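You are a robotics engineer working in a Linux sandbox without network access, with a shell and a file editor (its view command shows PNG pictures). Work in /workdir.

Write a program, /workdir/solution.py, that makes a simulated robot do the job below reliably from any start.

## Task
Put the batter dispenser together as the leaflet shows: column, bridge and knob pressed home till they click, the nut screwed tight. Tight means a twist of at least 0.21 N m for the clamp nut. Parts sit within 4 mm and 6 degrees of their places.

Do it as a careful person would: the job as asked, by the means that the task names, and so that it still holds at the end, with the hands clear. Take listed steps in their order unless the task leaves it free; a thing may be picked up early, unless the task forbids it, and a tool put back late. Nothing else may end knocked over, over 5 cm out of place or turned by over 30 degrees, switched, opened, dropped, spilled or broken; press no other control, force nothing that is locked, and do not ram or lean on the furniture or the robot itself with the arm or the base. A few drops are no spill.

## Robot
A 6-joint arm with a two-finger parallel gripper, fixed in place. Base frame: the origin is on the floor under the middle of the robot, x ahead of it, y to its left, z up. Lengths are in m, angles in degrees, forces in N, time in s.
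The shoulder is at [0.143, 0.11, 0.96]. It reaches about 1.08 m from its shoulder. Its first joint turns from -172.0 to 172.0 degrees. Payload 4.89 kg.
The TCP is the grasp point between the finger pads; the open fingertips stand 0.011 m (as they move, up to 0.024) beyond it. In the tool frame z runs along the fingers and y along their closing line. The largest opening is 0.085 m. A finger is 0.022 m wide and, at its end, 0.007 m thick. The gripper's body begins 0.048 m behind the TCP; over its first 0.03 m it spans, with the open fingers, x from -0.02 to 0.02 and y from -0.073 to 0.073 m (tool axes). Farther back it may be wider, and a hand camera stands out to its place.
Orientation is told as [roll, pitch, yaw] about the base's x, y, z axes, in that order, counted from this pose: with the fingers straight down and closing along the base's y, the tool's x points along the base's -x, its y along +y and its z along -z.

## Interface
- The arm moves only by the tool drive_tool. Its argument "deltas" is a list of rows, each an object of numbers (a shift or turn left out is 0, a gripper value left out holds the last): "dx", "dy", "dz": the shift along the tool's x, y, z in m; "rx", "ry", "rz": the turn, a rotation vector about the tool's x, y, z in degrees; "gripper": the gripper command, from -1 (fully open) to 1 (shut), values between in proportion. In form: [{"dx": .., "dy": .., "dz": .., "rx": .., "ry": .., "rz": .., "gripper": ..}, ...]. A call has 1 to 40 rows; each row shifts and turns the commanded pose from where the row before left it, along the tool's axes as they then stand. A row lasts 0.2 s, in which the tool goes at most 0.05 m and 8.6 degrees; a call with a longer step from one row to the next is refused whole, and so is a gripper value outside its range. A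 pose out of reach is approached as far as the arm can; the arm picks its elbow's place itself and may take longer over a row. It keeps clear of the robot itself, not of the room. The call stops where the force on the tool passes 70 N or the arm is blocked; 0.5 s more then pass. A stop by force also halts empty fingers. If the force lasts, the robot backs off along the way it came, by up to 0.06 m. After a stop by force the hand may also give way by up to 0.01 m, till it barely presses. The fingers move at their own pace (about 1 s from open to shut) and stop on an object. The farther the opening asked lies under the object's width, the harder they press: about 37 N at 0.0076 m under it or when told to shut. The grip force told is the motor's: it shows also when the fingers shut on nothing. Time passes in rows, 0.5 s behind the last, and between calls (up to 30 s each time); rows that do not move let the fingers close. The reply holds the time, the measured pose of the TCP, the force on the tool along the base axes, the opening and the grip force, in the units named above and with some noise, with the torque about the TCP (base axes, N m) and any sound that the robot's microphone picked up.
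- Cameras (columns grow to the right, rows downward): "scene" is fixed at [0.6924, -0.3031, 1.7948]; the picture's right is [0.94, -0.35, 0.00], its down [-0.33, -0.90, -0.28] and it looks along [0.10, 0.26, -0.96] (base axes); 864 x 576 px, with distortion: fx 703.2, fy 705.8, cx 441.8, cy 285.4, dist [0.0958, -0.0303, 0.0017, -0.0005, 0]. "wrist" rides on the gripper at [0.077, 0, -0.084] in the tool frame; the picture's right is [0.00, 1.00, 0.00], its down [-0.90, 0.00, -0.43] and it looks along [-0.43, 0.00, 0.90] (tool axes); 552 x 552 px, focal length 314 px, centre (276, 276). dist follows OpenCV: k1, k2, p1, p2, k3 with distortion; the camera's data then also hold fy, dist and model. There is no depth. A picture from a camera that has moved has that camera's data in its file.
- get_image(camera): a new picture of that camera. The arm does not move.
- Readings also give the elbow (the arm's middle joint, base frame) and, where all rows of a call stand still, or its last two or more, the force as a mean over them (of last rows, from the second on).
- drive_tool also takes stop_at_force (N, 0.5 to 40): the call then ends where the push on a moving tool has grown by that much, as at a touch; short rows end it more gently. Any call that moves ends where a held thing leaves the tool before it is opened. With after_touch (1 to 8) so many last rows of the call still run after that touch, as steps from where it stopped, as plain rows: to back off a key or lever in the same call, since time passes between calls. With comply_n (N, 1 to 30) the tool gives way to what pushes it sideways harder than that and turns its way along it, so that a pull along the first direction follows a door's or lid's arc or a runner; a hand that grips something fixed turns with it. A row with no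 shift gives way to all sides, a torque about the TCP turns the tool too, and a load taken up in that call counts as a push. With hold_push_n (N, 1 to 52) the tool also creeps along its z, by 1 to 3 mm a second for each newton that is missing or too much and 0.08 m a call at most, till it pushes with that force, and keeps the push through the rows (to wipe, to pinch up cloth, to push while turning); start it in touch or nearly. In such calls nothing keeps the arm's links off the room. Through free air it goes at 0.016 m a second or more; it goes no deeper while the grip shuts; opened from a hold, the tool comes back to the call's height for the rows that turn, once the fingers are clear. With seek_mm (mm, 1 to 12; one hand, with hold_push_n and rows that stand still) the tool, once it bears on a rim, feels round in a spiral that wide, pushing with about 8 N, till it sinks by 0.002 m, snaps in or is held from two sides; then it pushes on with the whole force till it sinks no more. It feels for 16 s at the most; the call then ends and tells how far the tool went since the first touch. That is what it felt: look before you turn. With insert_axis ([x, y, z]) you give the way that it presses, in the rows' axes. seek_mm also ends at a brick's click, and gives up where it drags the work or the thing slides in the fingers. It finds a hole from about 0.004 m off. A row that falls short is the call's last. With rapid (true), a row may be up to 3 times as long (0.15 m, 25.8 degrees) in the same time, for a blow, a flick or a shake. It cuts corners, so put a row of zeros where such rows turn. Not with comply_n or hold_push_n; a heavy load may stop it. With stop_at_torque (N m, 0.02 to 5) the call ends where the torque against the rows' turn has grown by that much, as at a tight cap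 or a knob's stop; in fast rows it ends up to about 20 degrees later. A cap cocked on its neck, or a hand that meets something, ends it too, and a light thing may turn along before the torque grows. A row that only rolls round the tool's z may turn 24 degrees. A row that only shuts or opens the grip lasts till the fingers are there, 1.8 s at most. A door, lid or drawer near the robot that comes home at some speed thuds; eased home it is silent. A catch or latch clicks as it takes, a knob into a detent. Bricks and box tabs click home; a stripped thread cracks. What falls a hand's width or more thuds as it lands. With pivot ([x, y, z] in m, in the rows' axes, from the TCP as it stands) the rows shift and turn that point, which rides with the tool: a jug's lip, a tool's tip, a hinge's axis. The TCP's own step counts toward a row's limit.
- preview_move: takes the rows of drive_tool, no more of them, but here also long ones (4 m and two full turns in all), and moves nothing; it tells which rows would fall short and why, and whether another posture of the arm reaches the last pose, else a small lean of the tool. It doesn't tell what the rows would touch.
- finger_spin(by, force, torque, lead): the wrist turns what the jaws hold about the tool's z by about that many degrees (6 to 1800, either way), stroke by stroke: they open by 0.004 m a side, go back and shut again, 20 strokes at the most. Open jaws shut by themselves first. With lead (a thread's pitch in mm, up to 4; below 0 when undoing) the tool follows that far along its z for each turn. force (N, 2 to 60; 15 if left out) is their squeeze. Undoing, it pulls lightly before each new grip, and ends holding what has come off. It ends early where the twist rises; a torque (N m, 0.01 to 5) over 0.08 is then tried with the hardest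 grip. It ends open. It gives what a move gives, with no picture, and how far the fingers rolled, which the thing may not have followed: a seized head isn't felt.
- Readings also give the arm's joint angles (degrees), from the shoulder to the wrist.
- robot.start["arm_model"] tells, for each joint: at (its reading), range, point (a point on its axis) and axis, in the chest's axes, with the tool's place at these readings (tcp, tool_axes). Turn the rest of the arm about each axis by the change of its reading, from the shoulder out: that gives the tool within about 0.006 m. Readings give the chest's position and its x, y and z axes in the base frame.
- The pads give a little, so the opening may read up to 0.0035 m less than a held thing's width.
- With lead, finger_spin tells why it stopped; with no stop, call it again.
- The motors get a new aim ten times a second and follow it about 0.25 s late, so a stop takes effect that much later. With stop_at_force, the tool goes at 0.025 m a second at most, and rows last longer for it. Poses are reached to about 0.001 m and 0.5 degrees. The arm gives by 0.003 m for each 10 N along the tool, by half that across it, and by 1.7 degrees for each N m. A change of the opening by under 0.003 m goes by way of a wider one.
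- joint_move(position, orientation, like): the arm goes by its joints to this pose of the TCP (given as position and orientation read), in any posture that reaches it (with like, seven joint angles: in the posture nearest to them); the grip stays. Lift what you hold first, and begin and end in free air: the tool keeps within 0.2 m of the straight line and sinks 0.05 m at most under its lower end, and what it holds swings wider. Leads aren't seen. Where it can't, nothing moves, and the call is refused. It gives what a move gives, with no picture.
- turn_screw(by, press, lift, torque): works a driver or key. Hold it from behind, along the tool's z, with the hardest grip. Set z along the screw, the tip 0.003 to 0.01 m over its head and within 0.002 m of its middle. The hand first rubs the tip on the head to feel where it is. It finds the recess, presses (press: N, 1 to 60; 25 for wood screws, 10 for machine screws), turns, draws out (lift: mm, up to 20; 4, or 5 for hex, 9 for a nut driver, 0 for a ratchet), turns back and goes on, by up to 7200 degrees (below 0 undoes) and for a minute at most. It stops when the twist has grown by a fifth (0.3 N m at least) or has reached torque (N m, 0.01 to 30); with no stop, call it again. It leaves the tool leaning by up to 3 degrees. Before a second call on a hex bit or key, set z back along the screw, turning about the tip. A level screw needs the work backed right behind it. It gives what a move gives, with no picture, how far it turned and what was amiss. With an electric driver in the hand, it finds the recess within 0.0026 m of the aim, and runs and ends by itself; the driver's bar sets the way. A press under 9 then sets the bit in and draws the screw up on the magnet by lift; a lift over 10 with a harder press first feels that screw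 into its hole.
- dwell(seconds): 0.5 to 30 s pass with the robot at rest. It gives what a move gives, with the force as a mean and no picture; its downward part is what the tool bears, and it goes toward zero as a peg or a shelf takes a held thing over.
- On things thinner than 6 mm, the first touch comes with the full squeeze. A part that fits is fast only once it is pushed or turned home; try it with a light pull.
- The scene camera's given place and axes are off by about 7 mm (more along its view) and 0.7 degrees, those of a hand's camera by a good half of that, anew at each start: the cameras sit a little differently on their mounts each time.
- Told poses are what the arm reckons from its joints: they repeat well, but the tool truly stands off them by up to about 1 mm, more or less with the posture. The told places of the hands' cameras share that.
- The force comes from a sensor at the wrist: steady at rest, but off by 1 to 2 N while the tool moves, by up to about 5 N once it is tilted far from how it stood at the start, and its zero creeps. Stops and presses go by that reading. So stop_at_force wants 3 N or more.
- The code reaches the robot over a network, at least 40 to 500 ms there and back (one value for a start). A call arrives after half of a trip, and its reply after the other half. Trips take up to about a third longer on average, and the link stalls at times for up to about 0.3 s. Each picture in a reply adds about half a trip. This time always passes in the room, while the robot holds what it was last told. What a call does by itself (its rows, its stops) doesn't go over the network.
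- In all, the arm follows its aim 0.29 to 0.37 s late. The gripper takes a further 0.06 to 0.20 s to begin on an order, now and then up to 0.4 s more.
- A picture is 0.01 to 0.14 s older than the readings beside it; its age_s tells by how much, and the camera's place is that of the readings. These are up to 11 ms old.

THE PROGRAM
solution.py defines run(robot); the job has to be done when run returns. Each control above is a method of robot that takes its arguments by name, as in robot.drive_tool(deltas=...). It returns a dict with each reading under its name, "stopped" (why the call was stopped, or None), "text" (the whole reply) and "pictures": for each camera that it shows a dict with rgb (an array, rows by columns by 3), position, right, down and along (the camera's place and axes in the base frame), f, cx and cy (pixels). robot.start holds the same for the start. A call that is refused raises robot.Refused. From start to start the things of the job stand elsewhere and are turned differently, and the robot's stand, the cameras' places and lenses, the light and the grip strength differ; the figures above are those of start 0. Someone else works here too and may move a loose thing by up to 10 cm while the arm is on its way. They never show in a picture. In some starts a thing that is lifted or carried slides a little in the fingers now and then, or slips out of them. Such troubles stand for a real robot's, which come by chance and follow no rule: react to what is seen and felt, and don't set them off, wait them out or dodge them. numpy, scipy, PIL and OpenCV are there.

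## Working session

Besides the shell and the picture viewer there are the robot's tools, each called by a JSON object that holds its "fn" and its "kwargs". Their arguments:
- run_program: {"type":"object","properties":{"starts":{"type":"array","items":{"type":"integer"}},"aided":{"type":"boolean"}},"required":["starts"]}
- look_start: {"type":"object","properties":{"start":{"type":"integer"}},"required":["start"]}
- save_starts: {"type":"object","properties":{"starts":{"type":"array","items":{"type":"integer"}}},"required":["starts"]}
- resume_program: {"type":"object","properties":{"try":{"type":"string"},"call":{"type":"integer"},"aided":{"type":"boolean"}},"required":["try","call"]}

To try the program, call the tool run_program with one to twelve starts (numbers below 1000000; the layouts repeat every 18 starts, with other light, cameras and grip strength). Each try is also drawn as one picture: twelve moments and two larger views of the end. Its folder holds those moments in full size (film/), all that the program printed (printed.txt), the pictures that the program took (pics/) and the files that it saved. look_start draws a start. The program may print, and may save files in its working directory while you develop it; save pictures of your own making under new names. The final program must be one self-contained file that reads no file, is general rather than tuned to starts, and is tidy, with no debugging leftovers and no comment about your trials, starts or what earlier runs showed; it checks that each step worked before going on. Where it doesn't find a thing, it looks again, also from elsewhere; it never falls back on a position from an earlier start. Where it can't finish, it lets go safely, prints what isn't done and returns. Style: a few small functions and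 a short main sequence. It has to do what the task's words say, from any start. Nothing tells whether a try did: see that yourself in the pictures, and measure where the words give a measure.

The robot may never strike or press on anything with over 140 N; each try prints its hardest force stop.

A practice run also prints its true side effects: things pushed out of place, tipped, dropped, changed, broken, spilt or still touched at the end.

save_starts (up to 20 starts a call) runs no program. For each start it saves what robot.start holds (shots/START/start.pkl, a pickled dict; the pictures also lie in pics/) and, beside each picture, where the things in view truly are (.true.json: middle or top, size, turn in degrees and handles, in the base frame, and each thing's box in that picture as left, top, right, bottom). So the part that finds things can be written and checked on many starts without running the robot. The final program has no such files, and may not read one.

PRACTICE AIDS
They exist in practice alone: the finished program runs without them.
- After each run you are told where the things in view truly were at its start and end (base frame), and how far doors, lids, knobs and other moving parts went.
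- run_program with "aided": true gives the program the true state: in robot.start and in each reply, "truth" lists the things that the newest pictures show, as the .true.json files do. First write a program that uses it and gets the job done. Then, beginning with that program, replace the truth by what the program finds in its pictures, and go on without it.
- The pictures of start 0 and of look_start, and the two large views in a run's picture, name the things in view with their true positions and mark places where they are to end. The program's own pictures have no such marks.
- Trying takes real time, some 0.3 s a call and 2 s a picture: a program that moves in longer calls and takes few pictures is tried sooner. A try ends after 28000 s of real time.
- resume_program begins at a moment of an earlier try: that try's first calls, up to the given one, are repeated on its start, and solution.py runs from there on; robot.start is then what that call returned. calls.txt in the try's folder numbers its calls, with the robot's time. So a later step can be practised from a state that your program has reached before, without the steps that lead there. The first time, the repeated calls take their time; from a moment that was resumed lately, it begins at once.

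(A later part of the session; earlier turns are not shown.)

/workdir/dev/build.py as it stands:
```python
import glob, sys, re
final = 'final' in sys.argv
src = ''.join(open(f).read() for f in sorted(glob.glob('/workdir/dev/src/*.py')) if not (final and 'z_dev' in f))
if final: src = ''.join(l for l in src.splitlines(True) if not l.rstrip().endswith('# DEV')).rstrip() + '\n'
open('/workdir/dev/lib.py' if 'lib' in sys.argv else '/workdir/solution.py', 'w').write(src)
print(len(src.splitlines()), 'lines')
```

```bash
cd /workdir && python dev/build.py final && sed -n 1,470p solution.py
```

```text
1301 lines
"""Puts the batter dispenser together. Lengths are in mm, angles in degrees, forces in N."""
from collections import namedtuple
from contextlib import suppress
from copy import copy
from functools import lru_cache
from itertools import combinations, pairwise, product

import cv2
import numpy as np
from numpy.linalg import inv, norm
from scipy.optimize import least_squares
from scipy.spatial.transform import Rotation


# ---------------------------------------------------------------- frames and shapes

def pose(x=0, y=0, z=0, rx=0, ry=0, rz=0):
    """The frame that is shifted by x, y, z and turned by the rotation vector rx, ry, rz."""
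    frame = np.eye(4)
    frame[:3, :3] = cv2.Rodrigues(np.radians([rx, ry, rz]))[0]
    frame[:3, 3] = x, y, z
    return frame


def numbers(frame):
    """The six numbers from which pose() makes this frame."""
    return np.r_[frame[:3, 3], Rotation.from_matrix(frame[:3, :3]).as_rotvec(degrees=True)]


def apart(a, b):
    """The shift and the turn between two frames."""
    change = numbers(inv(a) @ b)
    return norm(change[:3]), norm(change[3:])


def put(frame, points):
    return points @ frame[:3, :3].T + frame[:3, 3]


def unit(vectors):
    return vectors / np.maximum(norm(vectors, axis=-1, keepdims=True), 1e-9)


def line(a, b):
    """Samples along a straight edge: each row is a point and the way along the edge to the end of its share."""
    count = int(np.clip(norm(b - a) / 3, 2, 16))
    share = (np.arange(count)[:, None] + 0.5) / count
    return np.c_[a + share * (b - a), np.tile((b - a) / count / 2, (count, 1))]


def beyond(*excesses):
    """The signed distance to a body, from the distances past each of its bounds."""
    return np.sqrt(sum(np.maximum(e, 0) ** 2 for e in excesses)) + np.minimum(np.max(excesses, axis=0), 0)


class Block:
    def __init__(self, length, width, low, high, x=0, y=0):
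        self.centre = np.array([x, y, (low + high) / 2])
        self.half = np.array([length, width, high - low]) / 2

    def distance(self, points, open_top=False):
        x, y, z = (points - self.centre).T
        return beyond(abs(x) - self.half[0], abs(y) - self.half[1], (-z if open_top else abs(z)) - self.half[2])

    def corners(self):
        return self.centre + self.half * np.array(list(product((-1, 1), repeat=3)))

    def edges(self):
        return [line(a, b) for a, b in combinations(self.corners(), 2) if np.count_nonzero(a != b) == 1]

    def flanks(self, eye):
        return []


class Cone:
    def __init__(self, foot, head, low, high, x=0, y=0):
        self.centre = np.array([x, y, (low + high) / 2])
        self.half = np.array([max(foot, head), max(foot, head), high - low]) / 2
        self.radius, self.slope = (foot + head) / 4, (head - foot) / 2 / (high - low)

    def rim(self, angle, side):
        z = side * self.half[2]
        radius = self.radius + self.slope * z
        return self.centre + np.stack([radius * np.cos(angle), radius * np.sin(angle), z + 0 * angle], axis=-1)

    def distance(self, points, open_top=False):
        x, y, z = (points - self.centre).T
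        radius = self.radius + self.slope * np.clip(z, -self.half[2], self.half[2])
        return beyond((np.hypot(x, y) - radius) / np.hypot(1, self.slope), (-z if open_top else abs(z)) - self.half[2])

    def edges(self):
        angle, step = np.linspace(0, 2 * np.pi, int(np.clip(self.radius * 2.5, 14, 48)), endpoint=False, retstep=True)
        return [np.c_[self.rim(angle, side), (self.rim(angle + step, side) - self.rim(angle - step, side)) / 4] for side in (-1, 1)]

    def flanks(self, eye):
        """The two lines where the round side turns away from the eye."""
        x, y, z = eye - self.centre
        share = (self.radius + self.slope * z) / max(np.hypot(x, y), 1e-6)
        angles = [np.arctan2(y, x) + side * np.arccos(share) for side in (-1, 1) if abs(share) < 1]
        return [line(self.rim(angle, -1), self.rim(angle, 1)) for angle in angles]


class Shape:
    """Solids, less hollows that are open to the top."""

    def __init__(self, *solids, hollows=()):
        self.solids, self.hollows = solids, tuple(hollows)
        self.low = np.min([s.centre - s.half for s in solids], axis=0)
        self.high = np.max([s.centre + s.half for s in solids], axis=0)
        self.middle = (self.low + self.high) / 2
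        edges = np.vstack([edge for body in solids + self.hollows for edge in body.edges()])
        along = unit(edges[:, 3:])
        across = unit(np.cross(along, np.where(abs(along[:, 2:]) < 0.5, [0, 0, 1], [1, 0, 0])))
        around = [np.cos(a) * across + np.sin(a) * np.cross(along, across) for a in np.radians(range(5, 360, 10))]
        filled = sum(self.distance(edges[:, :3] + 0.3 * way) < 0 for way in around)
        self.creases = edges[(filled % 36 != 0) & (abs(filled - 18) > 3)]

    def distance(self, points):
        inside = np.min([solid.distance(points) for solid in self.solids], axis=0)
        return np.max([inside] + [-hollow.distance(points, True) for hollow in self.hollows], axis=0)

    def outline(self, eye):
        return np.vstack([self.creases] + [flank for solid in self.solids for flank in solid.flanks(eye)])


def distances(things, points, limit):
    """How far each point is from the nearest of the things (pairs of shape and frame), up to the limit."""
    found = np.full(len(points), float(limit))
    for shape, frame in things:
        local = put(inv(frame), points)
        near = ((local > shape.low - limit) & (local < shape.high + limit)).all(axis=1)
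        if near.any():
            found[near] = np.minimum(found[near], shape.distance(local[near]))
    return found


# ---------------------------------------------------------------- the parts, each with its foot at z = 0

SHAPES = {
    # The bench comes with the leaflets at its back, other work on its left and the two walls.
    "bench": Shape(Block(3000, 2000, -40, 0), Block(3000, 200, 0, 280, y=480), Block(700, 250, 0, 45, -665, 255),
                   Block(200, 2000, 0, 2000, 532), Block(3000, 200, 0, 2000, y=680)),
    "base": Shape(Block(190, 110, 0, 20), Block(40, 40, 20, 42, -65),
                  hollows=[Block(20.6, 20.6, 6, 42, -65), Block(82, 58, 14, 20, 30)]),
    "board": Shape(Block(480, 160, 0, 8), Block(36, 36, 8, 28, -214, 40), Block(32, 32, 8, 30, -156, 40),
                   Block(7.5, 55, 8, 18, -195, -43.5), Block(7.5, 55, 8, 18, -135, -43.5),
                   Block(7, 50, 8, 18, -10, -44), Block(7, 50, 8, 18, 30, -44), Cone(10, 10, 8, 22, 100, -47),
                   hollows=[Block(22, 22, 8, 28, -214, 40), Cone(14, 14, 8, 30, -156, 40)]),
    "pan": Shape(Block(79, 55, 0, 18), hollows=[Block(75.4, 51, 1, 18)]),
    "grate": Shape(Block(71, 4, 0, 26, 0, -22), Block(71, 4, 0, 26, 0, 22), Block(71, 48, 22, 26),
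                   hollows=[Block(4.4, 39, 21, 26, x) for x in np.linspace(-29.4, 29.4, 8)]),
    "column": Shape(Block(20, 20, 0, 130), Block(14, 14, 130, 153), Cone(8, 8, 153, 170)),
    "arm": Shape(Block(147, 60, 0, 12), Block(32, 32, 12, 24, -53.5),
                 hollows=[Cone(50.5, 50.5, 0, 12, 41.5), Block(15, 15, 0, 24, -53.5)]),
    "nut": Shape(Cone(19, 19, 0, 4.5), Cone(27.6, 26.6, 4.5, 16), hollows=[Cone(8.4, 8.4, 0, 16)]),
    "hopper": Shape(Cone(48, 48, 0, 22), Cone(56, 90, 22, 65), Cone(90, 90, 65, 107),
                    Block(30, 11, 87, 93, 59), Cone(12, 12, 45, 90, 71),
                    hollows=[Cone(16, 16, 0, 24), Cone(50, 84, 24, 65), Cone(84, 84, 65, 107)]),
    "rod": Shape(Cone(12, 12, 0, 138), Cone(12, 9, 138, 140), Cone(24, 24, 18, 22), Cone(22, 22, 55, 58)),
    "spring": Shape(Cone(18.4, 18.4, 0, 36), hollows=[Cone(14, 14, 0, 36)]),
    "bridge": Shape(Block(98, 26, 8, 19), Block(6, 20, 0, 8, -37), Block(6, 20, 0, 8, 37),
                    hollows=[Cone(13.5, 13.5, 8, 17), Cone(13.5, 17, 17, 19)]),
    "knob": Shape(Cone(23, 23, 0, 8), Cone(23, 30, 8, 13), Cone(30, 30, 13, 25), Cone(30, 19, 25, 29), Cone(19, 6, 29, 30)),
}
BOWL, HANDLE = Shape(*SHAPES["hopper"].solids[:3]), Shape(*SHAPES["hopper"].solids[3:])


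def shifted(grips, xs, zs):
    return [pose(x, 0, z) @ grip for x, z, grip in product(xs, zs, grips) if x or z]


# seat: its place in the base's frame; guide: the part that it goes into or over; entry: how far it has to come down
# there; play: how far over its seat it may be let go; symmetry: the turn that leaves it as it was; skew: how far it may
# sit turned; width, band: the size and the heights of what the fingers take hold of; grips: where they may do so,
# closing along y; home: its own place on the draining board, if it has one.
Part = namedtuple("Part", "seat guide entry play symmetry skew width band grips home")
ACROSS = [pose(rz=turn) for turn in (0, 180)]
SQUARE = [pose(rz=turn) for turn in range(0, 360, 90)]
ROUND = [pose(rz=turn) for turn in range(0, 360, 15)]
RIM = [pose(rz=turn) @ pose(y=43.5) @ side for turn in range(-45, 226, 15) for side in ACROSS]
PARTS = {
    "pan": Part(pose(30, 0, 14), "base", 6, 2, 180, 4, 56, (8, 18), ACROSS, pose(-70, 40, 8)),
    "grate": Part(pose(30, 0, 18), "pan", 14, 5, 180, 4.5, 48, (16.5, 26), ACROSS, pose(40, 40, 8)),
    "column": Part(pose(-65, 0, 6), "base", 36, 4, 90, 8, 20, (104, 130), SQUARE + shifted(SQUARE, [0], [-44]), pose(-214, 40, 8)),
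    "arm": Part(pose(-11.5, 0, 136), "column", 40, 5, 360, 3.5, 32, (14, 24), [pose(-53.5) @ g for g in ACROSS], None),
    "nut": Part(pose(-65, 0, 167.8), "column", 8, 3.5, 15, 5, 28, (3.5, 16), ROUND, None),
    "hopper": Part(pose(30, 0, 126), "arm", 50, 12, 360, 2.3, 5, (81, 107), RIM, pose(155, 33, 8)),
    "rod": Part(pose(30, 0, 132), "hopper", 101, 10, 15, 5, 12, (104, 140), ROUND + shifted(ROUND, [0], [-42]), pose(-156, 40, 12)),
    "spring": Part(pose(30, 0, 193), "rod", 79, 25, 15, 15, 19, (14, 36), ROUND, None),
    "bridge": Part(pose(30, 0, 225), "rod", 39, 4, 180, 3.5, 26, (9, 19), ACROSS, pose(10, -44, 10)),
    "knob": Part(pose(30, 0, 260), "rod", 12, 4, 15, 15, 30, (9, 25), ROUND, None),
}
# Grips for where a fall has left no room for the usual ones.
MAKESHIFT = {"pan": shifted(ACROSS, (-22, 0, 22), (0, -8)), "grate": shifted(ACROSS, (-18, 0, 18), (0, -14)),
             "spring": shifted(ROUND, [0], (-7, -14)), "bridge": shifted(ACROSS, (-36, -24, -12, 12, 24, 36), [0])}
CLICKING = ("column", "bridge", "knob")
NUT_SEAT = pose(-65, 0, 160)

# Where a guiding part meets the next one, and how a part may lie after a fall.
MOUTHS = {"pan": (0, 0, 18), "column": (0, 0, 160), "arm": (41.5, 0, 12), "hopper": (0, 0, 24), "rod": (0, 0, 140)}
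SIDE, OVER = pose(ry=90), pose(ry=180)
FALLEN = {"pan": [OVER], "grate": [OVER], "column": [SIDE], "nut": [SIDE, OVER], "rod": [pose(ry=93)], "spring": [SIDE],
          "hopper": [pose(ry=71) @ pose(rz=roll) for roll in (-63, 63)], "bridge": [OVER], "knob": [SIDE, OVER]}


def fingertip(opening):
    """How far the fingertips stand beyond the TCP."""
    return min(24.6, np.sqrt(57.15 ** 2 - (opening / 2 - 5) ** 2) - 32.1)


def fingers(opening):
    """The blocks of the fingers and their links, in the tool's frame."""
    tip, inner = fingertip(opening), opening / 2
    return [Block(38, 138, -104, -48)] + [block for side in (-1, 1) for block in (
        Block(22, 7, tip - 38, tip, y=side * (inner + 3.5)),
        Block(16, 13, tip - 42, tip - 5, y=side * (inner + 6.5)),
        Block(36, 31, -50, tip - 42, y=side * (inner + 15.5)),
        Block(16, 24, -50, -34, y=side * min(inner + 40, 60)))]


@lru_cache(maxsize=None)
def hand(opening):
    """The whole gripper with its camera, in the tool's frame."""
    return Shape(Block(24, 36, -120, -83, -43), Block(58, 26, -122, -84, 67), Cone(76, 76, -170, -102), *fingers(opening))


@lru_cache(maxsize=None)
def skin(shape):
    """Points spread over the surface of a shape."""
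    grids = [np.meshgrid(*(np.linspace(c - h, c + h, int(h / 3.5) + 2) for c, h in zip(solid.centre, solid.half)))
             for solid in shape.solids]
    points = np.vstack([np.reshape(grid, (3, -1)).T for grid in grids] + [shape.creases[:, :3]])
    return points[abs(shape.distance(points)) < 1]


# ---------------------------------------------------------------- seeing

GREY, RED, MINT = ((-0.2, -0.25), (0.2, 0.25)), ((0.22, -0.3), (3, 0.5)), ((-2, -0.4), (-0.1, 0.3))
TINTS = {"base": MINT, "arm": RED, "knob": RED}
RAY = np.r_[np.arange(1, 25, 0.75), np.arange(25, 60, 2.0), np.arange(62, 260, 4.0)]


def told_place(picture):
    frame = pose(*np.multiply(picture["position"], 1000))
    frame[:3, :3] = Rotation.from_matrix(np.c_[picture["right"], picture["down"], picture["along"]]).as_matrix()
    return frame


def in_sight(eye, points, things):
    """Which of the points the things leave in sight of the eye."""
    sight = eye - points
    reach = np.minimum(RAY, norm(sight, axis=1, keepdims=True) - 35)
    rays = points[:, None] + reach[..., None] * unit(sight)[:, None]
    return distances(things, rays.reshape(-1, 3), 0).reshape(len(points), len(RAY)).min(axis=1) > -0.12


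@lru_cache(maxsize=4000)
def facing(shape, *eye):
    """The samples of a shape's edges that show from a point in its own frame."""
    edges = shape.outline(np.array(eye))
    return edges[in_sight(np.array(eye), edges[:, :3], [(shape, pose())])]


class View:
    """One picture. The hand camera's place is reckoned from the tool's, so that eye and fingers share their errors."""

    def __init__(self, picture, tool=None, mount=None, opening=None):
        self.tool, self.opening = tool, opening
        self.frame = told_place(picture) if tool is None else tool @ mount
        self.lens = np.array([[picture["f"], 0, picture["cx"]], [0, picture.get("fy", picture["f"]), picture["cy"]], [0, 0, 1]])
        rgb = cv2.undistort(picture["rgb"], self.lens, np.asarray(picture["dist"])) if "dist" in picture else picture["rgb"]
        self.image = cv2.GaussianBlur(rgb.astype(np.float32), (0, 0), 0.7)
        hues = np.log((self.image[..., ::2] + 5) / (self.image[..., 1:2] + 5))
        self.hues = hues - np.median(hues[self.image[..., 1] > self.image[..., 1].mean()], axis=0)
        across, down = (cv2.Sobel(self.image, -1, *order, scale=1 / 8) for order in ((1, 0), (0, 1)))
        slope = across + 1j * down
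        strength = (abs(slope) ** 2).sum(axis=2)
        self.grain = np.sqrt(np.median(strength))
        # Squaring doubles the angle, so that an edge counts alike whichever of its sides is the brighter.
        self.field = ((slope ** 2).sum(axis=2) / (strength + (3 * self.grain + 2) ** 2)).astype(np.complex64)
        self.shift(pose())

    def shift(self, correction):
        """Correct the camera's place, and mark the pixels that the fingers leave clear."""
        self.frame = self.frame @ correction
        clear = np.pad(np.ones(np.subtract(self.field.shape, 8), np.uint8), 4)
        for block in fingers(self.opening) if self.tool is not None else ():
            pixels = self.project(self.tool, block.corners())
            cv2.fillConvexPoly(clear, cv2.convexHull(np.c_[pixels.real, pixels.imag].astype(np.int32)), 0)
        self.clear = cv2.erode(clear, np.ones((5, 5))) > 0

    def without(self, things):
        """This view, less the edges that the things account for."""
        clear = self.clear.astype(np.uint8)
        for shape, frame in things:
            edges = self.visible(shape, frame, [])
            ends = np.stack([self.project(frame, edges[:, :3] + side * edges[:, 3:]) for side in (-1, 1)], axis=1)
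            cv2.polylines(clear, np.rint(np.stack([ends.real, ends.imag], axis=2)).astype(np.int32), False, 0, 3)
        view = copy(self)
        view.clear = clear > 0
        return view

    def project(self, frames, points):
        """The pixels (column + 1j * row) at which the points of one or many frames show."""
        matrix = (self.lens @ inv(self.frame)[:3] @ frames).astype(points.dtype)
        seen = matrix[..., :3] @ points.T + matrix[..., 3:]
        return (seen[..., 0, :] + 1j * seen[..., 1, :]) / np.maximum(seen[..., 2, :], 1)

    def normals(self, frames, edges):
        """The pixels of edge samples, and the directions across the edges there."""
        pixels = self.project(frames, edges[:, :3])
        along = self.project(frames, edges[:, :3] + edges[:, 3:]) - pixels
        return pixels, 1j * along / (abs(along) + 1e-6)

    def index(self, pixels):
        """The rows and columns of the pixels; those outside the picture fall on its border."""
        rows, columns = self.field.shape
        return np.clip(pixels.imag + 0.5, 0, rows - 1).astype(int), np.clip(pixels.real + 0.5, 0, columns - 1).astype(int)

    def tinted(self, points, tint):
        """Which of the points show with red and blue, each against green, within the tint's bounds."""
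        at = self.index(self.project(np.eye(4), points))
        return self.clear[at] & ((self.hues[at] > tint[0]) & (self.hues[at] < tint[1])).all(axis=1)

    def unhidden(self, shape, frame, others):
        """The samples of a shape's edges that nothing hides from the camera; for a shape by itself, roughly so."""
        eye, cell = self.frame[:3, 3], 1 if others else 40
        edges = facing(shape, *np.round(put(inv(frame), eye) / cell) * cell)
        return edges[in_sight(eye, put(frame, edges[:, :3]), others)] if others else edges

    def visible(self, shape, frame, others):
        """The samples of a shape's edges that this picture can show."""
        edges = shape.outline(put(inv(frame), self.frame[:3, 3]))
        edges = edges[self.clear[self.index(self.project(frame, edges[:, :3]))]]
        return edges[in_sight(self.frame[:3, 3], put(frame, edges[:, :3]), [(shape, frame), *others])]

    def agreement(self, frames, edges):
        """For each frame and sample, how well an edge in the picture runs along it: 1 at best, nan if it doesn't show."""
        pixels, across = self.normals(frames, edges.astype(np.float32))
        at = self.index(pixels)
        return np.where(self.clear[at], (self.field[at] * across.conj() ** 2).real, np.nan)

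    def snap(self, frame, edges, reach):
        """For each sample, the offset to the likeliest edge in the picture within reach; nan where there is none."""
        pixels, across = self.normals(frame, edges)
        steps = np.arange(-reach - 1, reach + 1.1, 0.5)
        profile = 0
        for aside in (-1.2j, 0, 1.2j):
            grid = (pixels[:, None] + (steps + aside) * across[:, None]).astype(np.complex64)
            profile = profile + cv2.remap(self.image, grid.real, grid.imag, cv2.INTER_CUBIC, borderMode=cv2.BORDER_REPLICATE) / 3
        slope = norm(profile[:, 2:] - profile[:, :-2], axis=2)
        left, middle, right = slope[:, :-2], slope[:, 1:-1], slope[:, 2:]
        peak = (middle >= left) & (middle > right) & (middle > 2.5 * self.grain + 1)
        offsets = steps[2:-2] + 0.25 * (left - right) / np.minimum(left - 2 * middle + right, -1e-6)
        best = (peak * np.sqrt(middle) * np.exp(-0.7 * (steps[2:-2] / reach) ** 2)).argmax(axis=1)
        return np.where(peak.any(axis=1), offsets[np.arange(len(best)), best], np.nan)


def fit(shape, frame, views, others, slack, reaches=(4, 3, 2), pivot=None, mount_slack=(0,) * 6):
    """Move a shape till its edges lie on those in the pictures. slack tells how far it may be off in each of the six
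    numbers about the pivot, mount_slack the same for the camera on its mount. Gives its frame and the camera's shift."""
    pivot = frame if pivot is None else pivot
    placed = inv(pivot) @ frame
    sizes = np.r_[slack, mount_slack].astype(float)
    free = np.diag(sizes)[:, sizes > 0]
    state = np.zeros(free.shape[1])

    def seen_by(view, values):
        change = free @ values
        return view.frame @ inv(view.frame @ pose(*change[6:])) @ pivot @ pose(*change[:6]) @ placed

    def misfit(values):
        return np.concatenate([((view.project(seen_by(view, values), points) - pixels) * across.conj()).real
                               for view, points, pixels, across in marks] + [0.7 * values])

    samples = [(view, view.visible(shape, frame, others)) for view in views]
    for reach in reaches:
        marks = []
        for view, edges in (pair for pair in samples if len(pair[1])):
            pixels, across = view.normals(seen_by(view, state), edges)
            offsets = view.snap(seen_by(view, state), edges, reach)
            found = np.isfinite(offsets)
            marks.append((view, edges[found, :3], (pixels + offsets * across)[found], across[found]))
        for _ in range(4):
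            error = misfit(state)
            weight = 1 / (1 + (error * 5 / reach) ** 2)
            weight[-len(state):] = 1
            slopes = np.array([(misfit(state + 1e-3 * step) - error) / 1e-3 for step in np.eye(len(state))])
            state = state - np.linalg.solve(slopes * weight @ slopes.T, slopes @ (weight * error))
    change = free @ state
    return pivot @ pose(*change[:6]) @ placed, pose(*change[6:])


def support(shape, frame, views, others):
    """The share of a shape's visible edges that the pictures bear out, and a weight that is low if few of them show."""
    hits, total = 0, 10
    for view in views:
        edges = view.visible(shape, frame, others)
        if len(edges):
            hits += np.count_nonzero((abs(view.snap(frame, edges, 1.5)) < 1.2) & (view.agreement(frame, edges) > 0.1))
            total += len(edges)
    return hits / total, 0.25 * np.log(min(total, 80))


def likeliest(shape, frames, views, others):
    """Of many frames that lie near each other, the one that agrees best with the pictures, after its score."""
    middles = (frames @ np.r_[shape.middle, 1])[:, :3]
    typical = frames[norm(middles - middles.mean(axis=0), axis=1).argmin()]
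    showing = [view for view in views if view.clear[view.index(view.project(pose(), middles))].any()] or views[:1]
    samples = [(view, view.unhidden(shape, typical, others)) for view in showing]
    for every in (5, 1):
        marks = np.hstack([view.agreement(frames, edges[::every]) for view, edges in samples])
        scores = np.nansum(marks, axis=1) / (np.isfinite(marks).sum(axis=1) + 40 / every)
        frames = frames[np.argsort(-scores)[:len(frames) // 15 + 30]]
    return scores.max(), frames[0]


@lru_cache(maxsize=None)
def jolts(shape, size):
    """Many chance shifts and turns about a shape's middle, each of which moves its ends by about that much."""
    half = (shape.high - shape.low) / 2
    sizes = size * np.r_[1, 1, 1, np.degrees(1 / np.sqrt(half @ half - half ** 2))]
    changes = np.random.default_rng(0).normal(size=(3000, 6)) * sizes
    return pose(*shape.middle) @ np.array([pose()] + [pose(*change) for change in changes]) @ pose(*-shape.middle)


def jostle(shape, frame, views, others):
    """The likeliest frame of a shape that may be off from the given one in any way, after its score."""
    for size in (5, 3, 1.5, 0.7):
        score, frame = likeliest(shape, frame @ jolts(shape, size), views, others)
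    return score, frame


def spread(frame, spots):
    """Copies of a frame, moved to each of the spots."""
    frames = np.tile(frame, (len(spots), 1, 1))
    frames[:, :3, 3] = spots
    return frames


def grid(xs, ys, zs=(0,)):
    return np.stack(np.meshgrid(xs, ys, zs), axis=-1).reshape(-1, 3).astype(float)


def stirred(spots, views, earlier):
    """Which of the spots look, in one of the pictures, as they did in none of the earlier ones."""
    points = (spots[:, None] + grid(range(-6, 7, 4), range(-6, 7, 4), [6])).reshape(-1, 3)
    ranges = [[bound(old.image, np.ones((5, 5)))[old.index(old.project(pose(), points))] for bound in (cv2.erode, cv2.dilate)]
              for old in earlier]
    found = np.zeros(len(spots), bool)
    for view in views:
        at = view.index(view.project(pose(), points))
        changes = [view.clear[at] & (np.maximum(low - view.image[at], view.image[at] - high).max(axis=1) > 8) for low, high in ranges]
        found |= np.all([change.reshape(len(spots), -1).any(axis=1) for change in changes], axis=0)
    return found


def sweep(name, rests, spots, views):
    """The likeliest frames of a thing that lies in one of the given ways on one of the spots, best first."""
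    spots = spots[np.any([view.tinted(spots + (0, 0, 12), TINTS.get(name, GREY)) for view in views], axis=0)]
    tiles = np.floor(spots[:, :2] / 70) @ (1, 1000)
    found = [likeliest(SHAPES[name], spread(rest, spots[tiles == tile] + rest[:3, 3]), views, [])
             for tile in np.unique(tiles) for rest in rests]
    return [frame for _, frame in sorted(found, key=lambda pair: -pair[0])]


# ---------------------------------------------------------------- moving

SHOULDER = np.array([60, 0, 960])
UPPER_ARM, FOREARM, WRIST_ASIDE, WRIST_BACK, TOOL_LENGTH, LINK_RADIUS = 425, 392, 134, 100, 242, 46
```

```bash
cd /workdir && sed -n 470,880p solution.py
```

```text
UPPER_ARM, FOREARM, WRIST_ASIDE, WRIST_BACK, TOOL_LENGTH, LINK_RADIUS = 425, 392, 134, 100, 242, 46
STRETCH, ROLL = 806, 166
DOWN = pose(ry=180)
Posture = namedtuple("Posture", "stretch bearing roll links")


class Failure(Exception):
    """The job can't be finished."""


class Trouble(Failure):
    """A step did not go as it should; it may be tried again."""


def posture(tool):
    """How the arm stands for a pose of the tool: shoulder to wrist, first and last joint, and points along its links."""
    axis = tool[:3, 2]
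    wrist = tool[:3, 3] - TOOL_LENGTH * axis - SHOULDER
    bearing = np.arctan2(wrist[1], wrist[0]) - np.arcsin(min(1, WRIST_ASIDE / norm(wrist[:2])))
    side = np.array([-np.sin(bearing), np.cos(bearing), 0])
    knuckle = wrist + WRIST_BACK * unit(np.cross(side, axis))
    end = knuckle - WRIST_ASIDE * side
    along = min(UPPER_ARM, (UPPER_ARM ** 2 - FOREARM ** 2 + end @ end) / (2 * norm(end)))
    elbow = along * unit(end) + np.sqrt(UPPER_ARM ** 2 - along ** 2) * np.cross(unit(end), side)
    joints = [wrist + 100 * axis, wrist - 20 * axis, wrist, knuckle, knuckle + 20 * side, end - 20 * side, end, elbow]
    links = SHOULDER + np.vstack([np.linspace(a, b, int(norm(b - a) / 25) + 2) for a, b in pairwise(joints)])
    return Posture(norm(end), np.degrees(bearing), np.degrees(np.arctan2(*side @ tool[:3, :2])), links)


def clearance(tool, points, things, limit=30):
    """The gap between the things and the arm with the given points on its tool; far below 0 if it can't get there."""
    stands = posture(tool)
    if stands.stretch > STRETCH + 1 or abs(stands.roll) > ROLL + 6:
        return -100
    return min(distances(things, put(tool, points), limit).min(),
               distances(things, stands.links, limit + LINK_RADIUS).min() - LINK_RADIUS)


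def drawn_in(tool):
    """The pose, moved toward the robot as far as is needed to reach it."""
    while (excess := posture(tool).stretch - STRETCH) > 0.5:
        tool = pose(*unit(SHOULDER[:2] - tool[:2, 3]) * excess) @ tool
    return tool


def coordinates(tool):
    """Position, tilt and turn of the tool, counted so that the last joint stays in range between any two poses."""
    stands = posture(tool)
    _, _, z, w = Rotation.from_matrix((tool @ DOWN)[:3, :3]).as_quat()
    about = stands.bearing - stands.roll
    turn = about + (2 * np.degrees(np.arctan2(z, w)) - about + 180) % 360 - 180
    return np.r_[numbers(tool @ DOWN @ pose(rz=-turn))[:5], turn]


def leg(start, goal, step):
    """The poses along a straight way, one for each row."""
    a, b = coordinates(start), coordinates(goal)
    count = int(max(norm((b - a)[:3]) / step, (norm((b - a)[3:5]) + abs(b - a)[5]) / 7.5)) + 1
    return [pose(*c[:5]) @ pose(rz=c[5]) @ DOWN for c in np.linspace(a, b, count + 1)[1:]]


def route(start, goal, points, things):
    """The lowest way up, across and down that keeps clear of the things."""
    options = []
    at_start, at_goal = (min(clearance(end, points, things), 6) for end in (start, goal))
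    for inward, height in product((0, 90), np.arange(min(start[2, 3], goal[2, 3]), 1300, 30)):
        corners = [drawn_in(pose(*unit(SHOULDER[:2] - end[:2, 3]) * inward, max(0, height - end[2, 3])) @ end) for end in (start, goal)]
        legs = [[drawn_in(f) for f in leg(a, b, 30)] for a, b in pairwise([start, *corners, goal])]
        up, across, down = (min(clearance(f, points, things) for f in frames) for frames in legs)
        gap = min(30 + 4 * (up - at_start), across, 30 + 4 * (down - at_goal))
        options.append((gap - len(options) / 10, [f for frames in legs for f in frames + frames[-1:]]))
        if gap >= 28:
            break
    gap, frames = max(options, key=lambda option: option[0])
    if gap < 6:
        raise Trouble("there is no clear way")
    return frames


class Arm:
    """The robot, with what it knows of the things around it: their places, which are built on, which may have fallen
    over, the spots that a close look showed to be empty, how the bench looked at first, and how the held part sits."""

    def __init__(self, robot):
        self.robot = robot
        self.places = {}
        self.built = ["base"]
        self.upset, self.empty, self.first_views = set(), [], []
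        self.held, self.in_hand = None, None
        self.clicks = self.knocks = 0
        self.read(robot.start)
        self.mount = inv(self.tool) @ told_place(robot.start["pictures"]["wrist"])

    def read(self, reply):
        self.reply = reply
        self.tool = pose(*np.multiply(reply["position"], 1000))
        self.tool[:3, :3] = Rotation.from_euler("xyz", reply["orientation"], degrees=True).as_matrix() @ DOWN[:3, :3]
        self.opening = round(1000 * reply["opening"])
        heard = str(reply.get("heard", ""))
        self.clicks += heard.count("snap") - heard.count("pop")

    def things(self, *left_out):
        return [(SHAPES[name], frame) for name, frame in self.places.items() if name not in (self.held, *left_out)]

    def send(self, rows, **options):
        """Run the rows; tells why they were stopped, if they were."""
        for first in range(0, len(rows), 40):
            self.read(self.robot.drive_tool(deltas=rows[first:first + 40], **options))
            if self.held and (self.opening < PARTS[self.held].width - 3.5 or "left the tool" in str(self.reply["stopped"])):
                name, self.held = self.held, None
                self.places[name] = self.tool @ self.in_hand
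                self.upset.add(name)
                raise Trouble(f"the {name} slipped out of the fingers")
            if self.reply["stopped"]:
                break
        return self.reply["stopped"]

    def follow(self, frames, rest=0, **options):
        steps = [numbers(inv(a) @ b) / (1000, 1000, 1000, 1, 1, 1) for a, b in pairwise([self.tool, *frames])]
        rows = [dict(zip(("dx", "dy", "dz", "rx", "ry", "rz"), step.tolist())) for step in steps]
        return self.send(rows + [{}] * rest, **options)

    def move(self, goal, step=12, rest=0, **options):
        return self.follow(leg(self.tool, goal, step), rest, **options)

    def travel(self, goal):
        points = skin(hand(self.opening))
        if self.held:
            points = np.vstack([points, put(self.in_hand, skin(SHAPES[self.held]))])
        if self.follow(route(self.tool, goal, points, self.things()), rest=2):
            self.knocks += 1
            raise (Trouble if self.knocks < 2 else Failure)("the arm was stopped on its way")

    def grip(self, opening):
        self.send([{"gripper": 1 - 2 * min(opening, 85) / 85}])

    def look(self, tool=None):
        if tool is not None:
            self.travel(tool)
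        return View(self.robot.get_image(camera="wrist")["pictures"]["wrist"], self.tool, self.mount, self.opening)

    def look_at(self, point, distance, turns=(0,), lean=0):
        """Point the fingers at the spot, leaning by at least so much, and take a picture at each turn of the last joint."""
        outward = pose(*point, rz=np.degrees(np.arctan2(*(point - SHOULDER)[1::-1])))
        for farther, more in product((0, 50, 100, 150), range(0, 56, 5)):
            tools = [outward @ pose(ry=-lean - more) @ pose(z=distance + farther, rz=turn) @ DOWN for turn in turns]
            if all(clearance(tool, skin(hand(self.opening)), self.things()) >= 28 for tool in tools):
                backward = apart(self.tool, tools[-1])[1] < apart(self.tool, tools[0])[1]
                return [self.look(tool) for tool in (tools[::-1] if backward else tools)]
        raise Trouble("there is no place to look from")


# ---------------------------------------------------------------- finding the things

BENCH_HEIGHT = 740
AS_EXPECTED, BORNE_OUT = 0.3, 0.4
FLAT, FREE = (4, 4, 0.2, 0, 0), (6, 6, 8, 10, 10)
LEANING, SMALL = ("pan", "arm", "rod"), ("nut", "spring", "knob")


def tilt(frame):
    return np.degrees(np.arccos(np.clip(frame[2, 2], -1, 1)))


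def middle(name, frame):
    return put(frame, SHAPES[name].middle)


def top(name, frame):
    return put(frame, skin(SHAPES[name]))[:, 2].max()


def slim(name, frame):
    """Whether the thing, as it stands, is too slim for pictures to tell its turn well."""
    return np.ptp(put(frame, skin(SHAPES[name]))[:, :2], axis=0).max() < 45


def close_up(name, frame, views):
    return name in PARTS and all(norm(view.frame[:3, 3] - middle(name, frame)) < 385 for view in views)


def resting(name, attitude, step=3):
    """The frames of a thing that lies in the given way with its middle over the origin, at each turn that differs."""
    points = put(attitude, skin(SHAPES[name]))
    rest = pose(*-middle(name, attitude)[:2], -points[:, 2].min()) @ attitude
    symmetry = PARTS[name].symmetry if name in PARTS and abs(attitude[2, 2]) > 0.99 else 360
    step = max(step, 500 / np.ptp(points[:, :2], axis=0).max())
    return [pose(rz=turn) @ rest for turn in np.arange(0, symmetry if symmetry > 15 else 1, step)]


def odds(name, frame):
    """A thing is likelier to lie level than propped up, and likelier to be upright than not."""
    level = any(abs(tilt(frame) - tilt(attitude)) < 0.1 for attitude in [pose(), *FALLEN.get(name, ())])
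    return 0.07 * level + 0.07 * (tilt(frame) < 45)


def recognise(arm, name, guesses, views, needed=BORNE_OUT):
    """Fit the guesses to the pictures, and note the best as the thing's place if the pictures bear it out.
    A thing is taken to lie as guessed, but for shift and turn, unless near pictures show clearly that it doesn't."""
    shape, others, options = SHAPES[name], arm.things(name), [(0, 0, None)]
    for guess in guesses:
        fits = [(FLAT, (4, 3, 2), 0.03 if name in LEANING else 0.15), (FREE, (9, 6, 4, 3, 2), 0)]
        for slack, reaches, favour in fits[:1 + (name == "arm" or close_up(name, guess, views))]:
            frame = fit(shape, guess, views, others, (*slack, 0 if slim(name, guess) else 4), reaches, pose(*middle(name, guess)))[0]
            score, weight = support(shape, frame, views, others)
            options.append((score, weight + favour + odds(name, guess), frame))
    score, _, frame = max(options, key=lambda option: option[0] + option[1])
    if score > needed:
        arm.places[name] = frame
    return score > needed


def nearby(name, frame, views, others, radius=9, turns=(-6, -4, -2, 0, 2, 4, 6)):
    """The likeliest frame of a thing within a small shift and turn of the given one, after its score."""
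    pivot, shifts = pose(*middle(name, frame)), grid(*[np.arange(-radius, radius + 1, 1.0)] * 2)
    turned = [pivot @ pose(rz=turn) @ inv(pivot) @ frame for turn in ([0] if slim(name, frame) else turns)]
    return likeliest(SHAPES[name], np.vstack([spread(f, f[:3, 3] + shifts) for f in turned]), views, others)


def propped(name, frame, views, others):
    """The few likeliest frames of a thing that is tipped up from the given one."""
    points = put(frame, skin(SHAPES[name]))
    pivot, found = pose(*middle(name, frame)[:2], points[:, 2].min()), []
    for rx, ry in product(range(-30, 31, 10), repeat=2):
        if np.hypot(rx, ry) < 35:
            tip = pivot @ pose(rx=rx, ry=ry) @ inv(pivot)
            found.append(jostle(SHAPES[name], pose(z=pivot[2, 3] - put(tip, points)[:, 2].min()) @ tip @ frame, views, others))
    best = [frame for _, frame in sorted(found, key=lambda pair: -pair[0])[:3]]
    return [fit(SHAPES[name], frame, views, others, (*FREE, 4), pivot=pose(*middle(name, frame)))[0] for frame in best]


def confirm(arm, name, views, radius=9):
    """See whether the thing is near its known place, and note just where."""
    return recognise(arm, name, [nearby(name, arm.places[name], views, arm.things(name), radius)[1]], views, AS_EXPECTED)


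def still_there(arm, name, view):
    """Whether a picture shows the thing at its known place."""
    others = arm.things(name) + ([(SHAPES[arm.held], arm.tool @ arm.in_hand)] if arm.held else [])
    score, frame = nearby(name, arm.places[name], [view], others, 12, [0])
    return score > 0.12 and apart(arm.places[name], frame)[0] < 3.5


def ground(arm, name):
    """The spots on the bench, the board and the base where a thing could lie."""
    spots = put(arm.places["board"], grid(np.arange(-480, 430, 2.5), np.arange(-140, 370, 2.5)))
    for under, height in (("board", 8), ("base", 20)):
        if under != name:
            spots[(abs(put(inv(arm.places[under]), spots)) < SHAPES[under].high)[:, :2].all(axis=1), 2] += height
    left_out = arm.built if name == "base" else ["base"]
    return spots[distances(arm.things(name, "board", *left_out), spots + (0, 0, 9), 6) >= 6]


def possible(arm, name, spots, last, views):
    """Which of the spots a thing may have come to from its last place. A slim one may roll far, but then shows as a change."""
    def away(spot):
        return norm((spots - spot)[:, :2], axis=1)

    found = np.full(len(spots), True) if last is None else away(middle(name, last)) < (30 if slim(name, pose()) else 160)
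    if last is not None and slim(name, pose()):
        found |= stirred(spots, views, arm.first_views)
    return np.all([found] + [away(spot) > 15 for spot in arm.empty], axis=0)


def undisturbed(arm, name, views):
    """Whether the pictures show a thing that hasn't fallen near its known place."""
    views = [view.without(arm.things(name, "bench")) for view in views]
    return name in arm.places and name not in arm.upset and confirm(arm, name, views)


def search(arm, name, views):
    """Find a thing in the pictures: at its known place, or else lying in any way wherever it may have come to."""
    if undisturbed(arm, name, views):
        return True
    views, others = [view.without(arm.things(name, "bench")) for view in views], arm.things(name)
    last, spots = arm.places.pop(name, None), ground(arm, name)
    if last is not None and name in PARTS:
        arm.upset.add(name)
    spots = spots[possible(arm, name, spots, last, views)]
    guesses = sweep(name, resting(name, pose()), spots, views)[:8]
    leads = guesses[:2] + [guess @ pose(rz=180) for guess in guesses[:2] if name == "arm"]
    if name in arm.upset:
        stands = np.array([arm.places[on] @ at for on, at in (("base", PARTS[name].seat), ("board", PARTS[name].home)) if at is not None])
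        stands = list(stands[possible(arm, name, stands[:, :3, 3], last, views)])
        guesses += [nearby(name, frame, views, others)[1] for frame in [last, *stands] if frame is not None]
        leads += stands
        for attitude in FALLEN.get(name, ()):
            fallen = sweep(name, resting(name, attitude), spots, views)
            guesses, leads = guesses + fallen[:5], leads + fallen[:1]
    for lead in leads if name in arm.upset or name == "arm" else ():
        if name not in SMALL or close_up(name, lead, views):
            guesses += propped(name, lead, views, others)
    return recognise(arm, name, guesses, views)


def overview(arm, turn=0, aside=0):
    """Pictures from high over the base and along the draining board."""
    spots = put(arm.places["board"], np.array([(0, 175, 70), (-260, aside, 0), (0, aside - 30, 0), (250, aside - 40, 0)]))
    return [view for spot in spots for view in arm.look_at(spot, 230, [turn])]


def survey(arm, needed, views=None):
    """Look over the bench and find the parts that are still loose; look from elsewhere till the needed ones are found."""
    names = sorted(set(PARTS) - set(arm.built), key=lambda name: (name not in arm.places or name in arm.upset, name))
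    for turn, aside in ((0, 0), (80, 120), (-80, -50), (0, 220)):
        views = views or overview(arm, turn, aside)
        names = [name for name in names if not search(arm, name, views)]
        if not set(names) & set(needed):
            return
        views = None
        arm.upset.update(names)
    raise Failure(f"the {' and the '.join(names)} can't be found")


def inspect(arm, name, turns=(-90, 90)):
    """Take a near picture of a thing's place from each of two sides."""
    frame = arm.places[name]
    arm.grip(85)
    return arm.look_at(np.r_[middle(name, frame)[:2], top(name, frame)], 105, turns)


def find_handle(arm, views):
    """Note which way the hopper's handle points."""
    frame = arm.places["hopper"]
    others = arm.things("hopper") + [(BOWL, frame)]
    views = [view.without(arm.things("hopper", "bench")) for view in views]
    sectors = np.array([frame @ pose(rz=turn) for turn in range(360)]).reshape(18, 20, 4, 4)
    options = [likeliest(HANDLE, frames, views, others) for frames in sectors]
    arm.places["hopper"] = max(options, key=lambda option: option[0])[1]


def locate(arm, name):
    """Find just where a part is, from near by."""
    for _ in range(5):
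        if name not in arm.places:
            survey(arm, [name])
        spot, views = middle(name, arm.places[name]), inspect(arm, name)
        if not (found := undisturbed(arm, name, views)):
            with suppress(Trouble):
                views += inspect(arm, name, (0, -170))
        if not (found or search(arm, name, views)):
            arm.empty.append(spot)
        elif norm(middle(name, arm.places[name]) - spot) < 15:
            arm.empty = []
            return find_handle(arm, views) if name == "hopper" else None
    arm.empty = []
    raise Trouble(f"the {name} isn't where it was seen")


def find_stand(arm):
    """Find the base anew, with all that is built on it. Tells whether it has been moved."""
    base = arm.places["base"]
    found = search(arm, "base", arm.look_at(base[:3, 3], 330, (-90, 90)))
    shift = arm.places.get("base", base) @ inv(base)
    arm.places["base"] = base
    if not found:
        raise Trouble("the base doesn't show")
    arm.places.update({name: shift @ arm.places[name] for name in arm.built})
    return apart(base, arm.places["base"])[0] > 3


def find_base(arm):
    """Find the base in the scene camera's picture, moving the arm out of the way if need be."""
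    spots = grid(np.arange(-300, 1200, 4), np.arange(-1000, 1000, 4), [BENCH_HEIGHT])
    picture = arm.robot.start["pictures"]["scene"]
    for _ in range(3):
        views = [View(picture)]
        if recognise(arm, "base", sweep("base", resting("base", pose(), 5), spots, views)[:6], views):
            return
        arm.travel(pose(rz=25) @ drawn_in(pose(z=max(0, 1200 - arm.tool[2, 3])) @ arm.tool))
        picture = arm.robot.get_image(camera="scene")["pictures"]["scene"]
    raise Failure("the base can't be found")


def set_board(arm, board):
    arm.places.update(bench=board, board=board)
    arm.places.update({name: board @ part.home for name, part in PARTS.items() if part.home is not None})


def calibrate(arm):
    """Look at the base from several sides, to learn its place and how the hand camera sits on its mount."""
    set_board(arm, arm.places["base"] @ pose(y=-175))
    views = arm.look_at(arm.places["base"][:3, 3], 250)
    confirm(arm, "base", views, radius=36)
    base = arm.places["base"]
    set_board(arm, base @ pose(y=-175))
    spot = put(base, np.array([0, 0, 20]))
    views += arm.look_at(spot, 130, lean=35) + arm.look_at(spot, 85, (-135, -45, 45, 135))
    for reaches in ((30, 22, 16, 11, 7, 5), (4, 3, 2)):
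        base, shift = fit(SHAPES["base"], base, views, arm.things("base"), (10, 10, 10, 0, 0, 2), reaches,
                          mount_slack=(4, 4, 4, 0.4, 0.4, 0.4))
        arm.mount = arm.mount @ shift
        for view in views:
            view.shift(shift)
    set_board(arm, base @ pose(y=-175))
    if not recognise(arm, "base", [base], views):
        raise Failure("the hand camera doesn't show the base")
    return views


def find_parts(arm):
    """Find the base, the draining board before it, and all the parts."""
    find_base(arm)
    views = calibrate(arm) + overview(arm)
    if not any(confirm(arm, "board", views[-4:], radius) for radius in (9, 45)):
        raise Failure("the draining board can't be found")
    set_board(arm, arm.places["board"])
    survey(arm, PARTS, views)
    arm.first_views = views[-4:]
```

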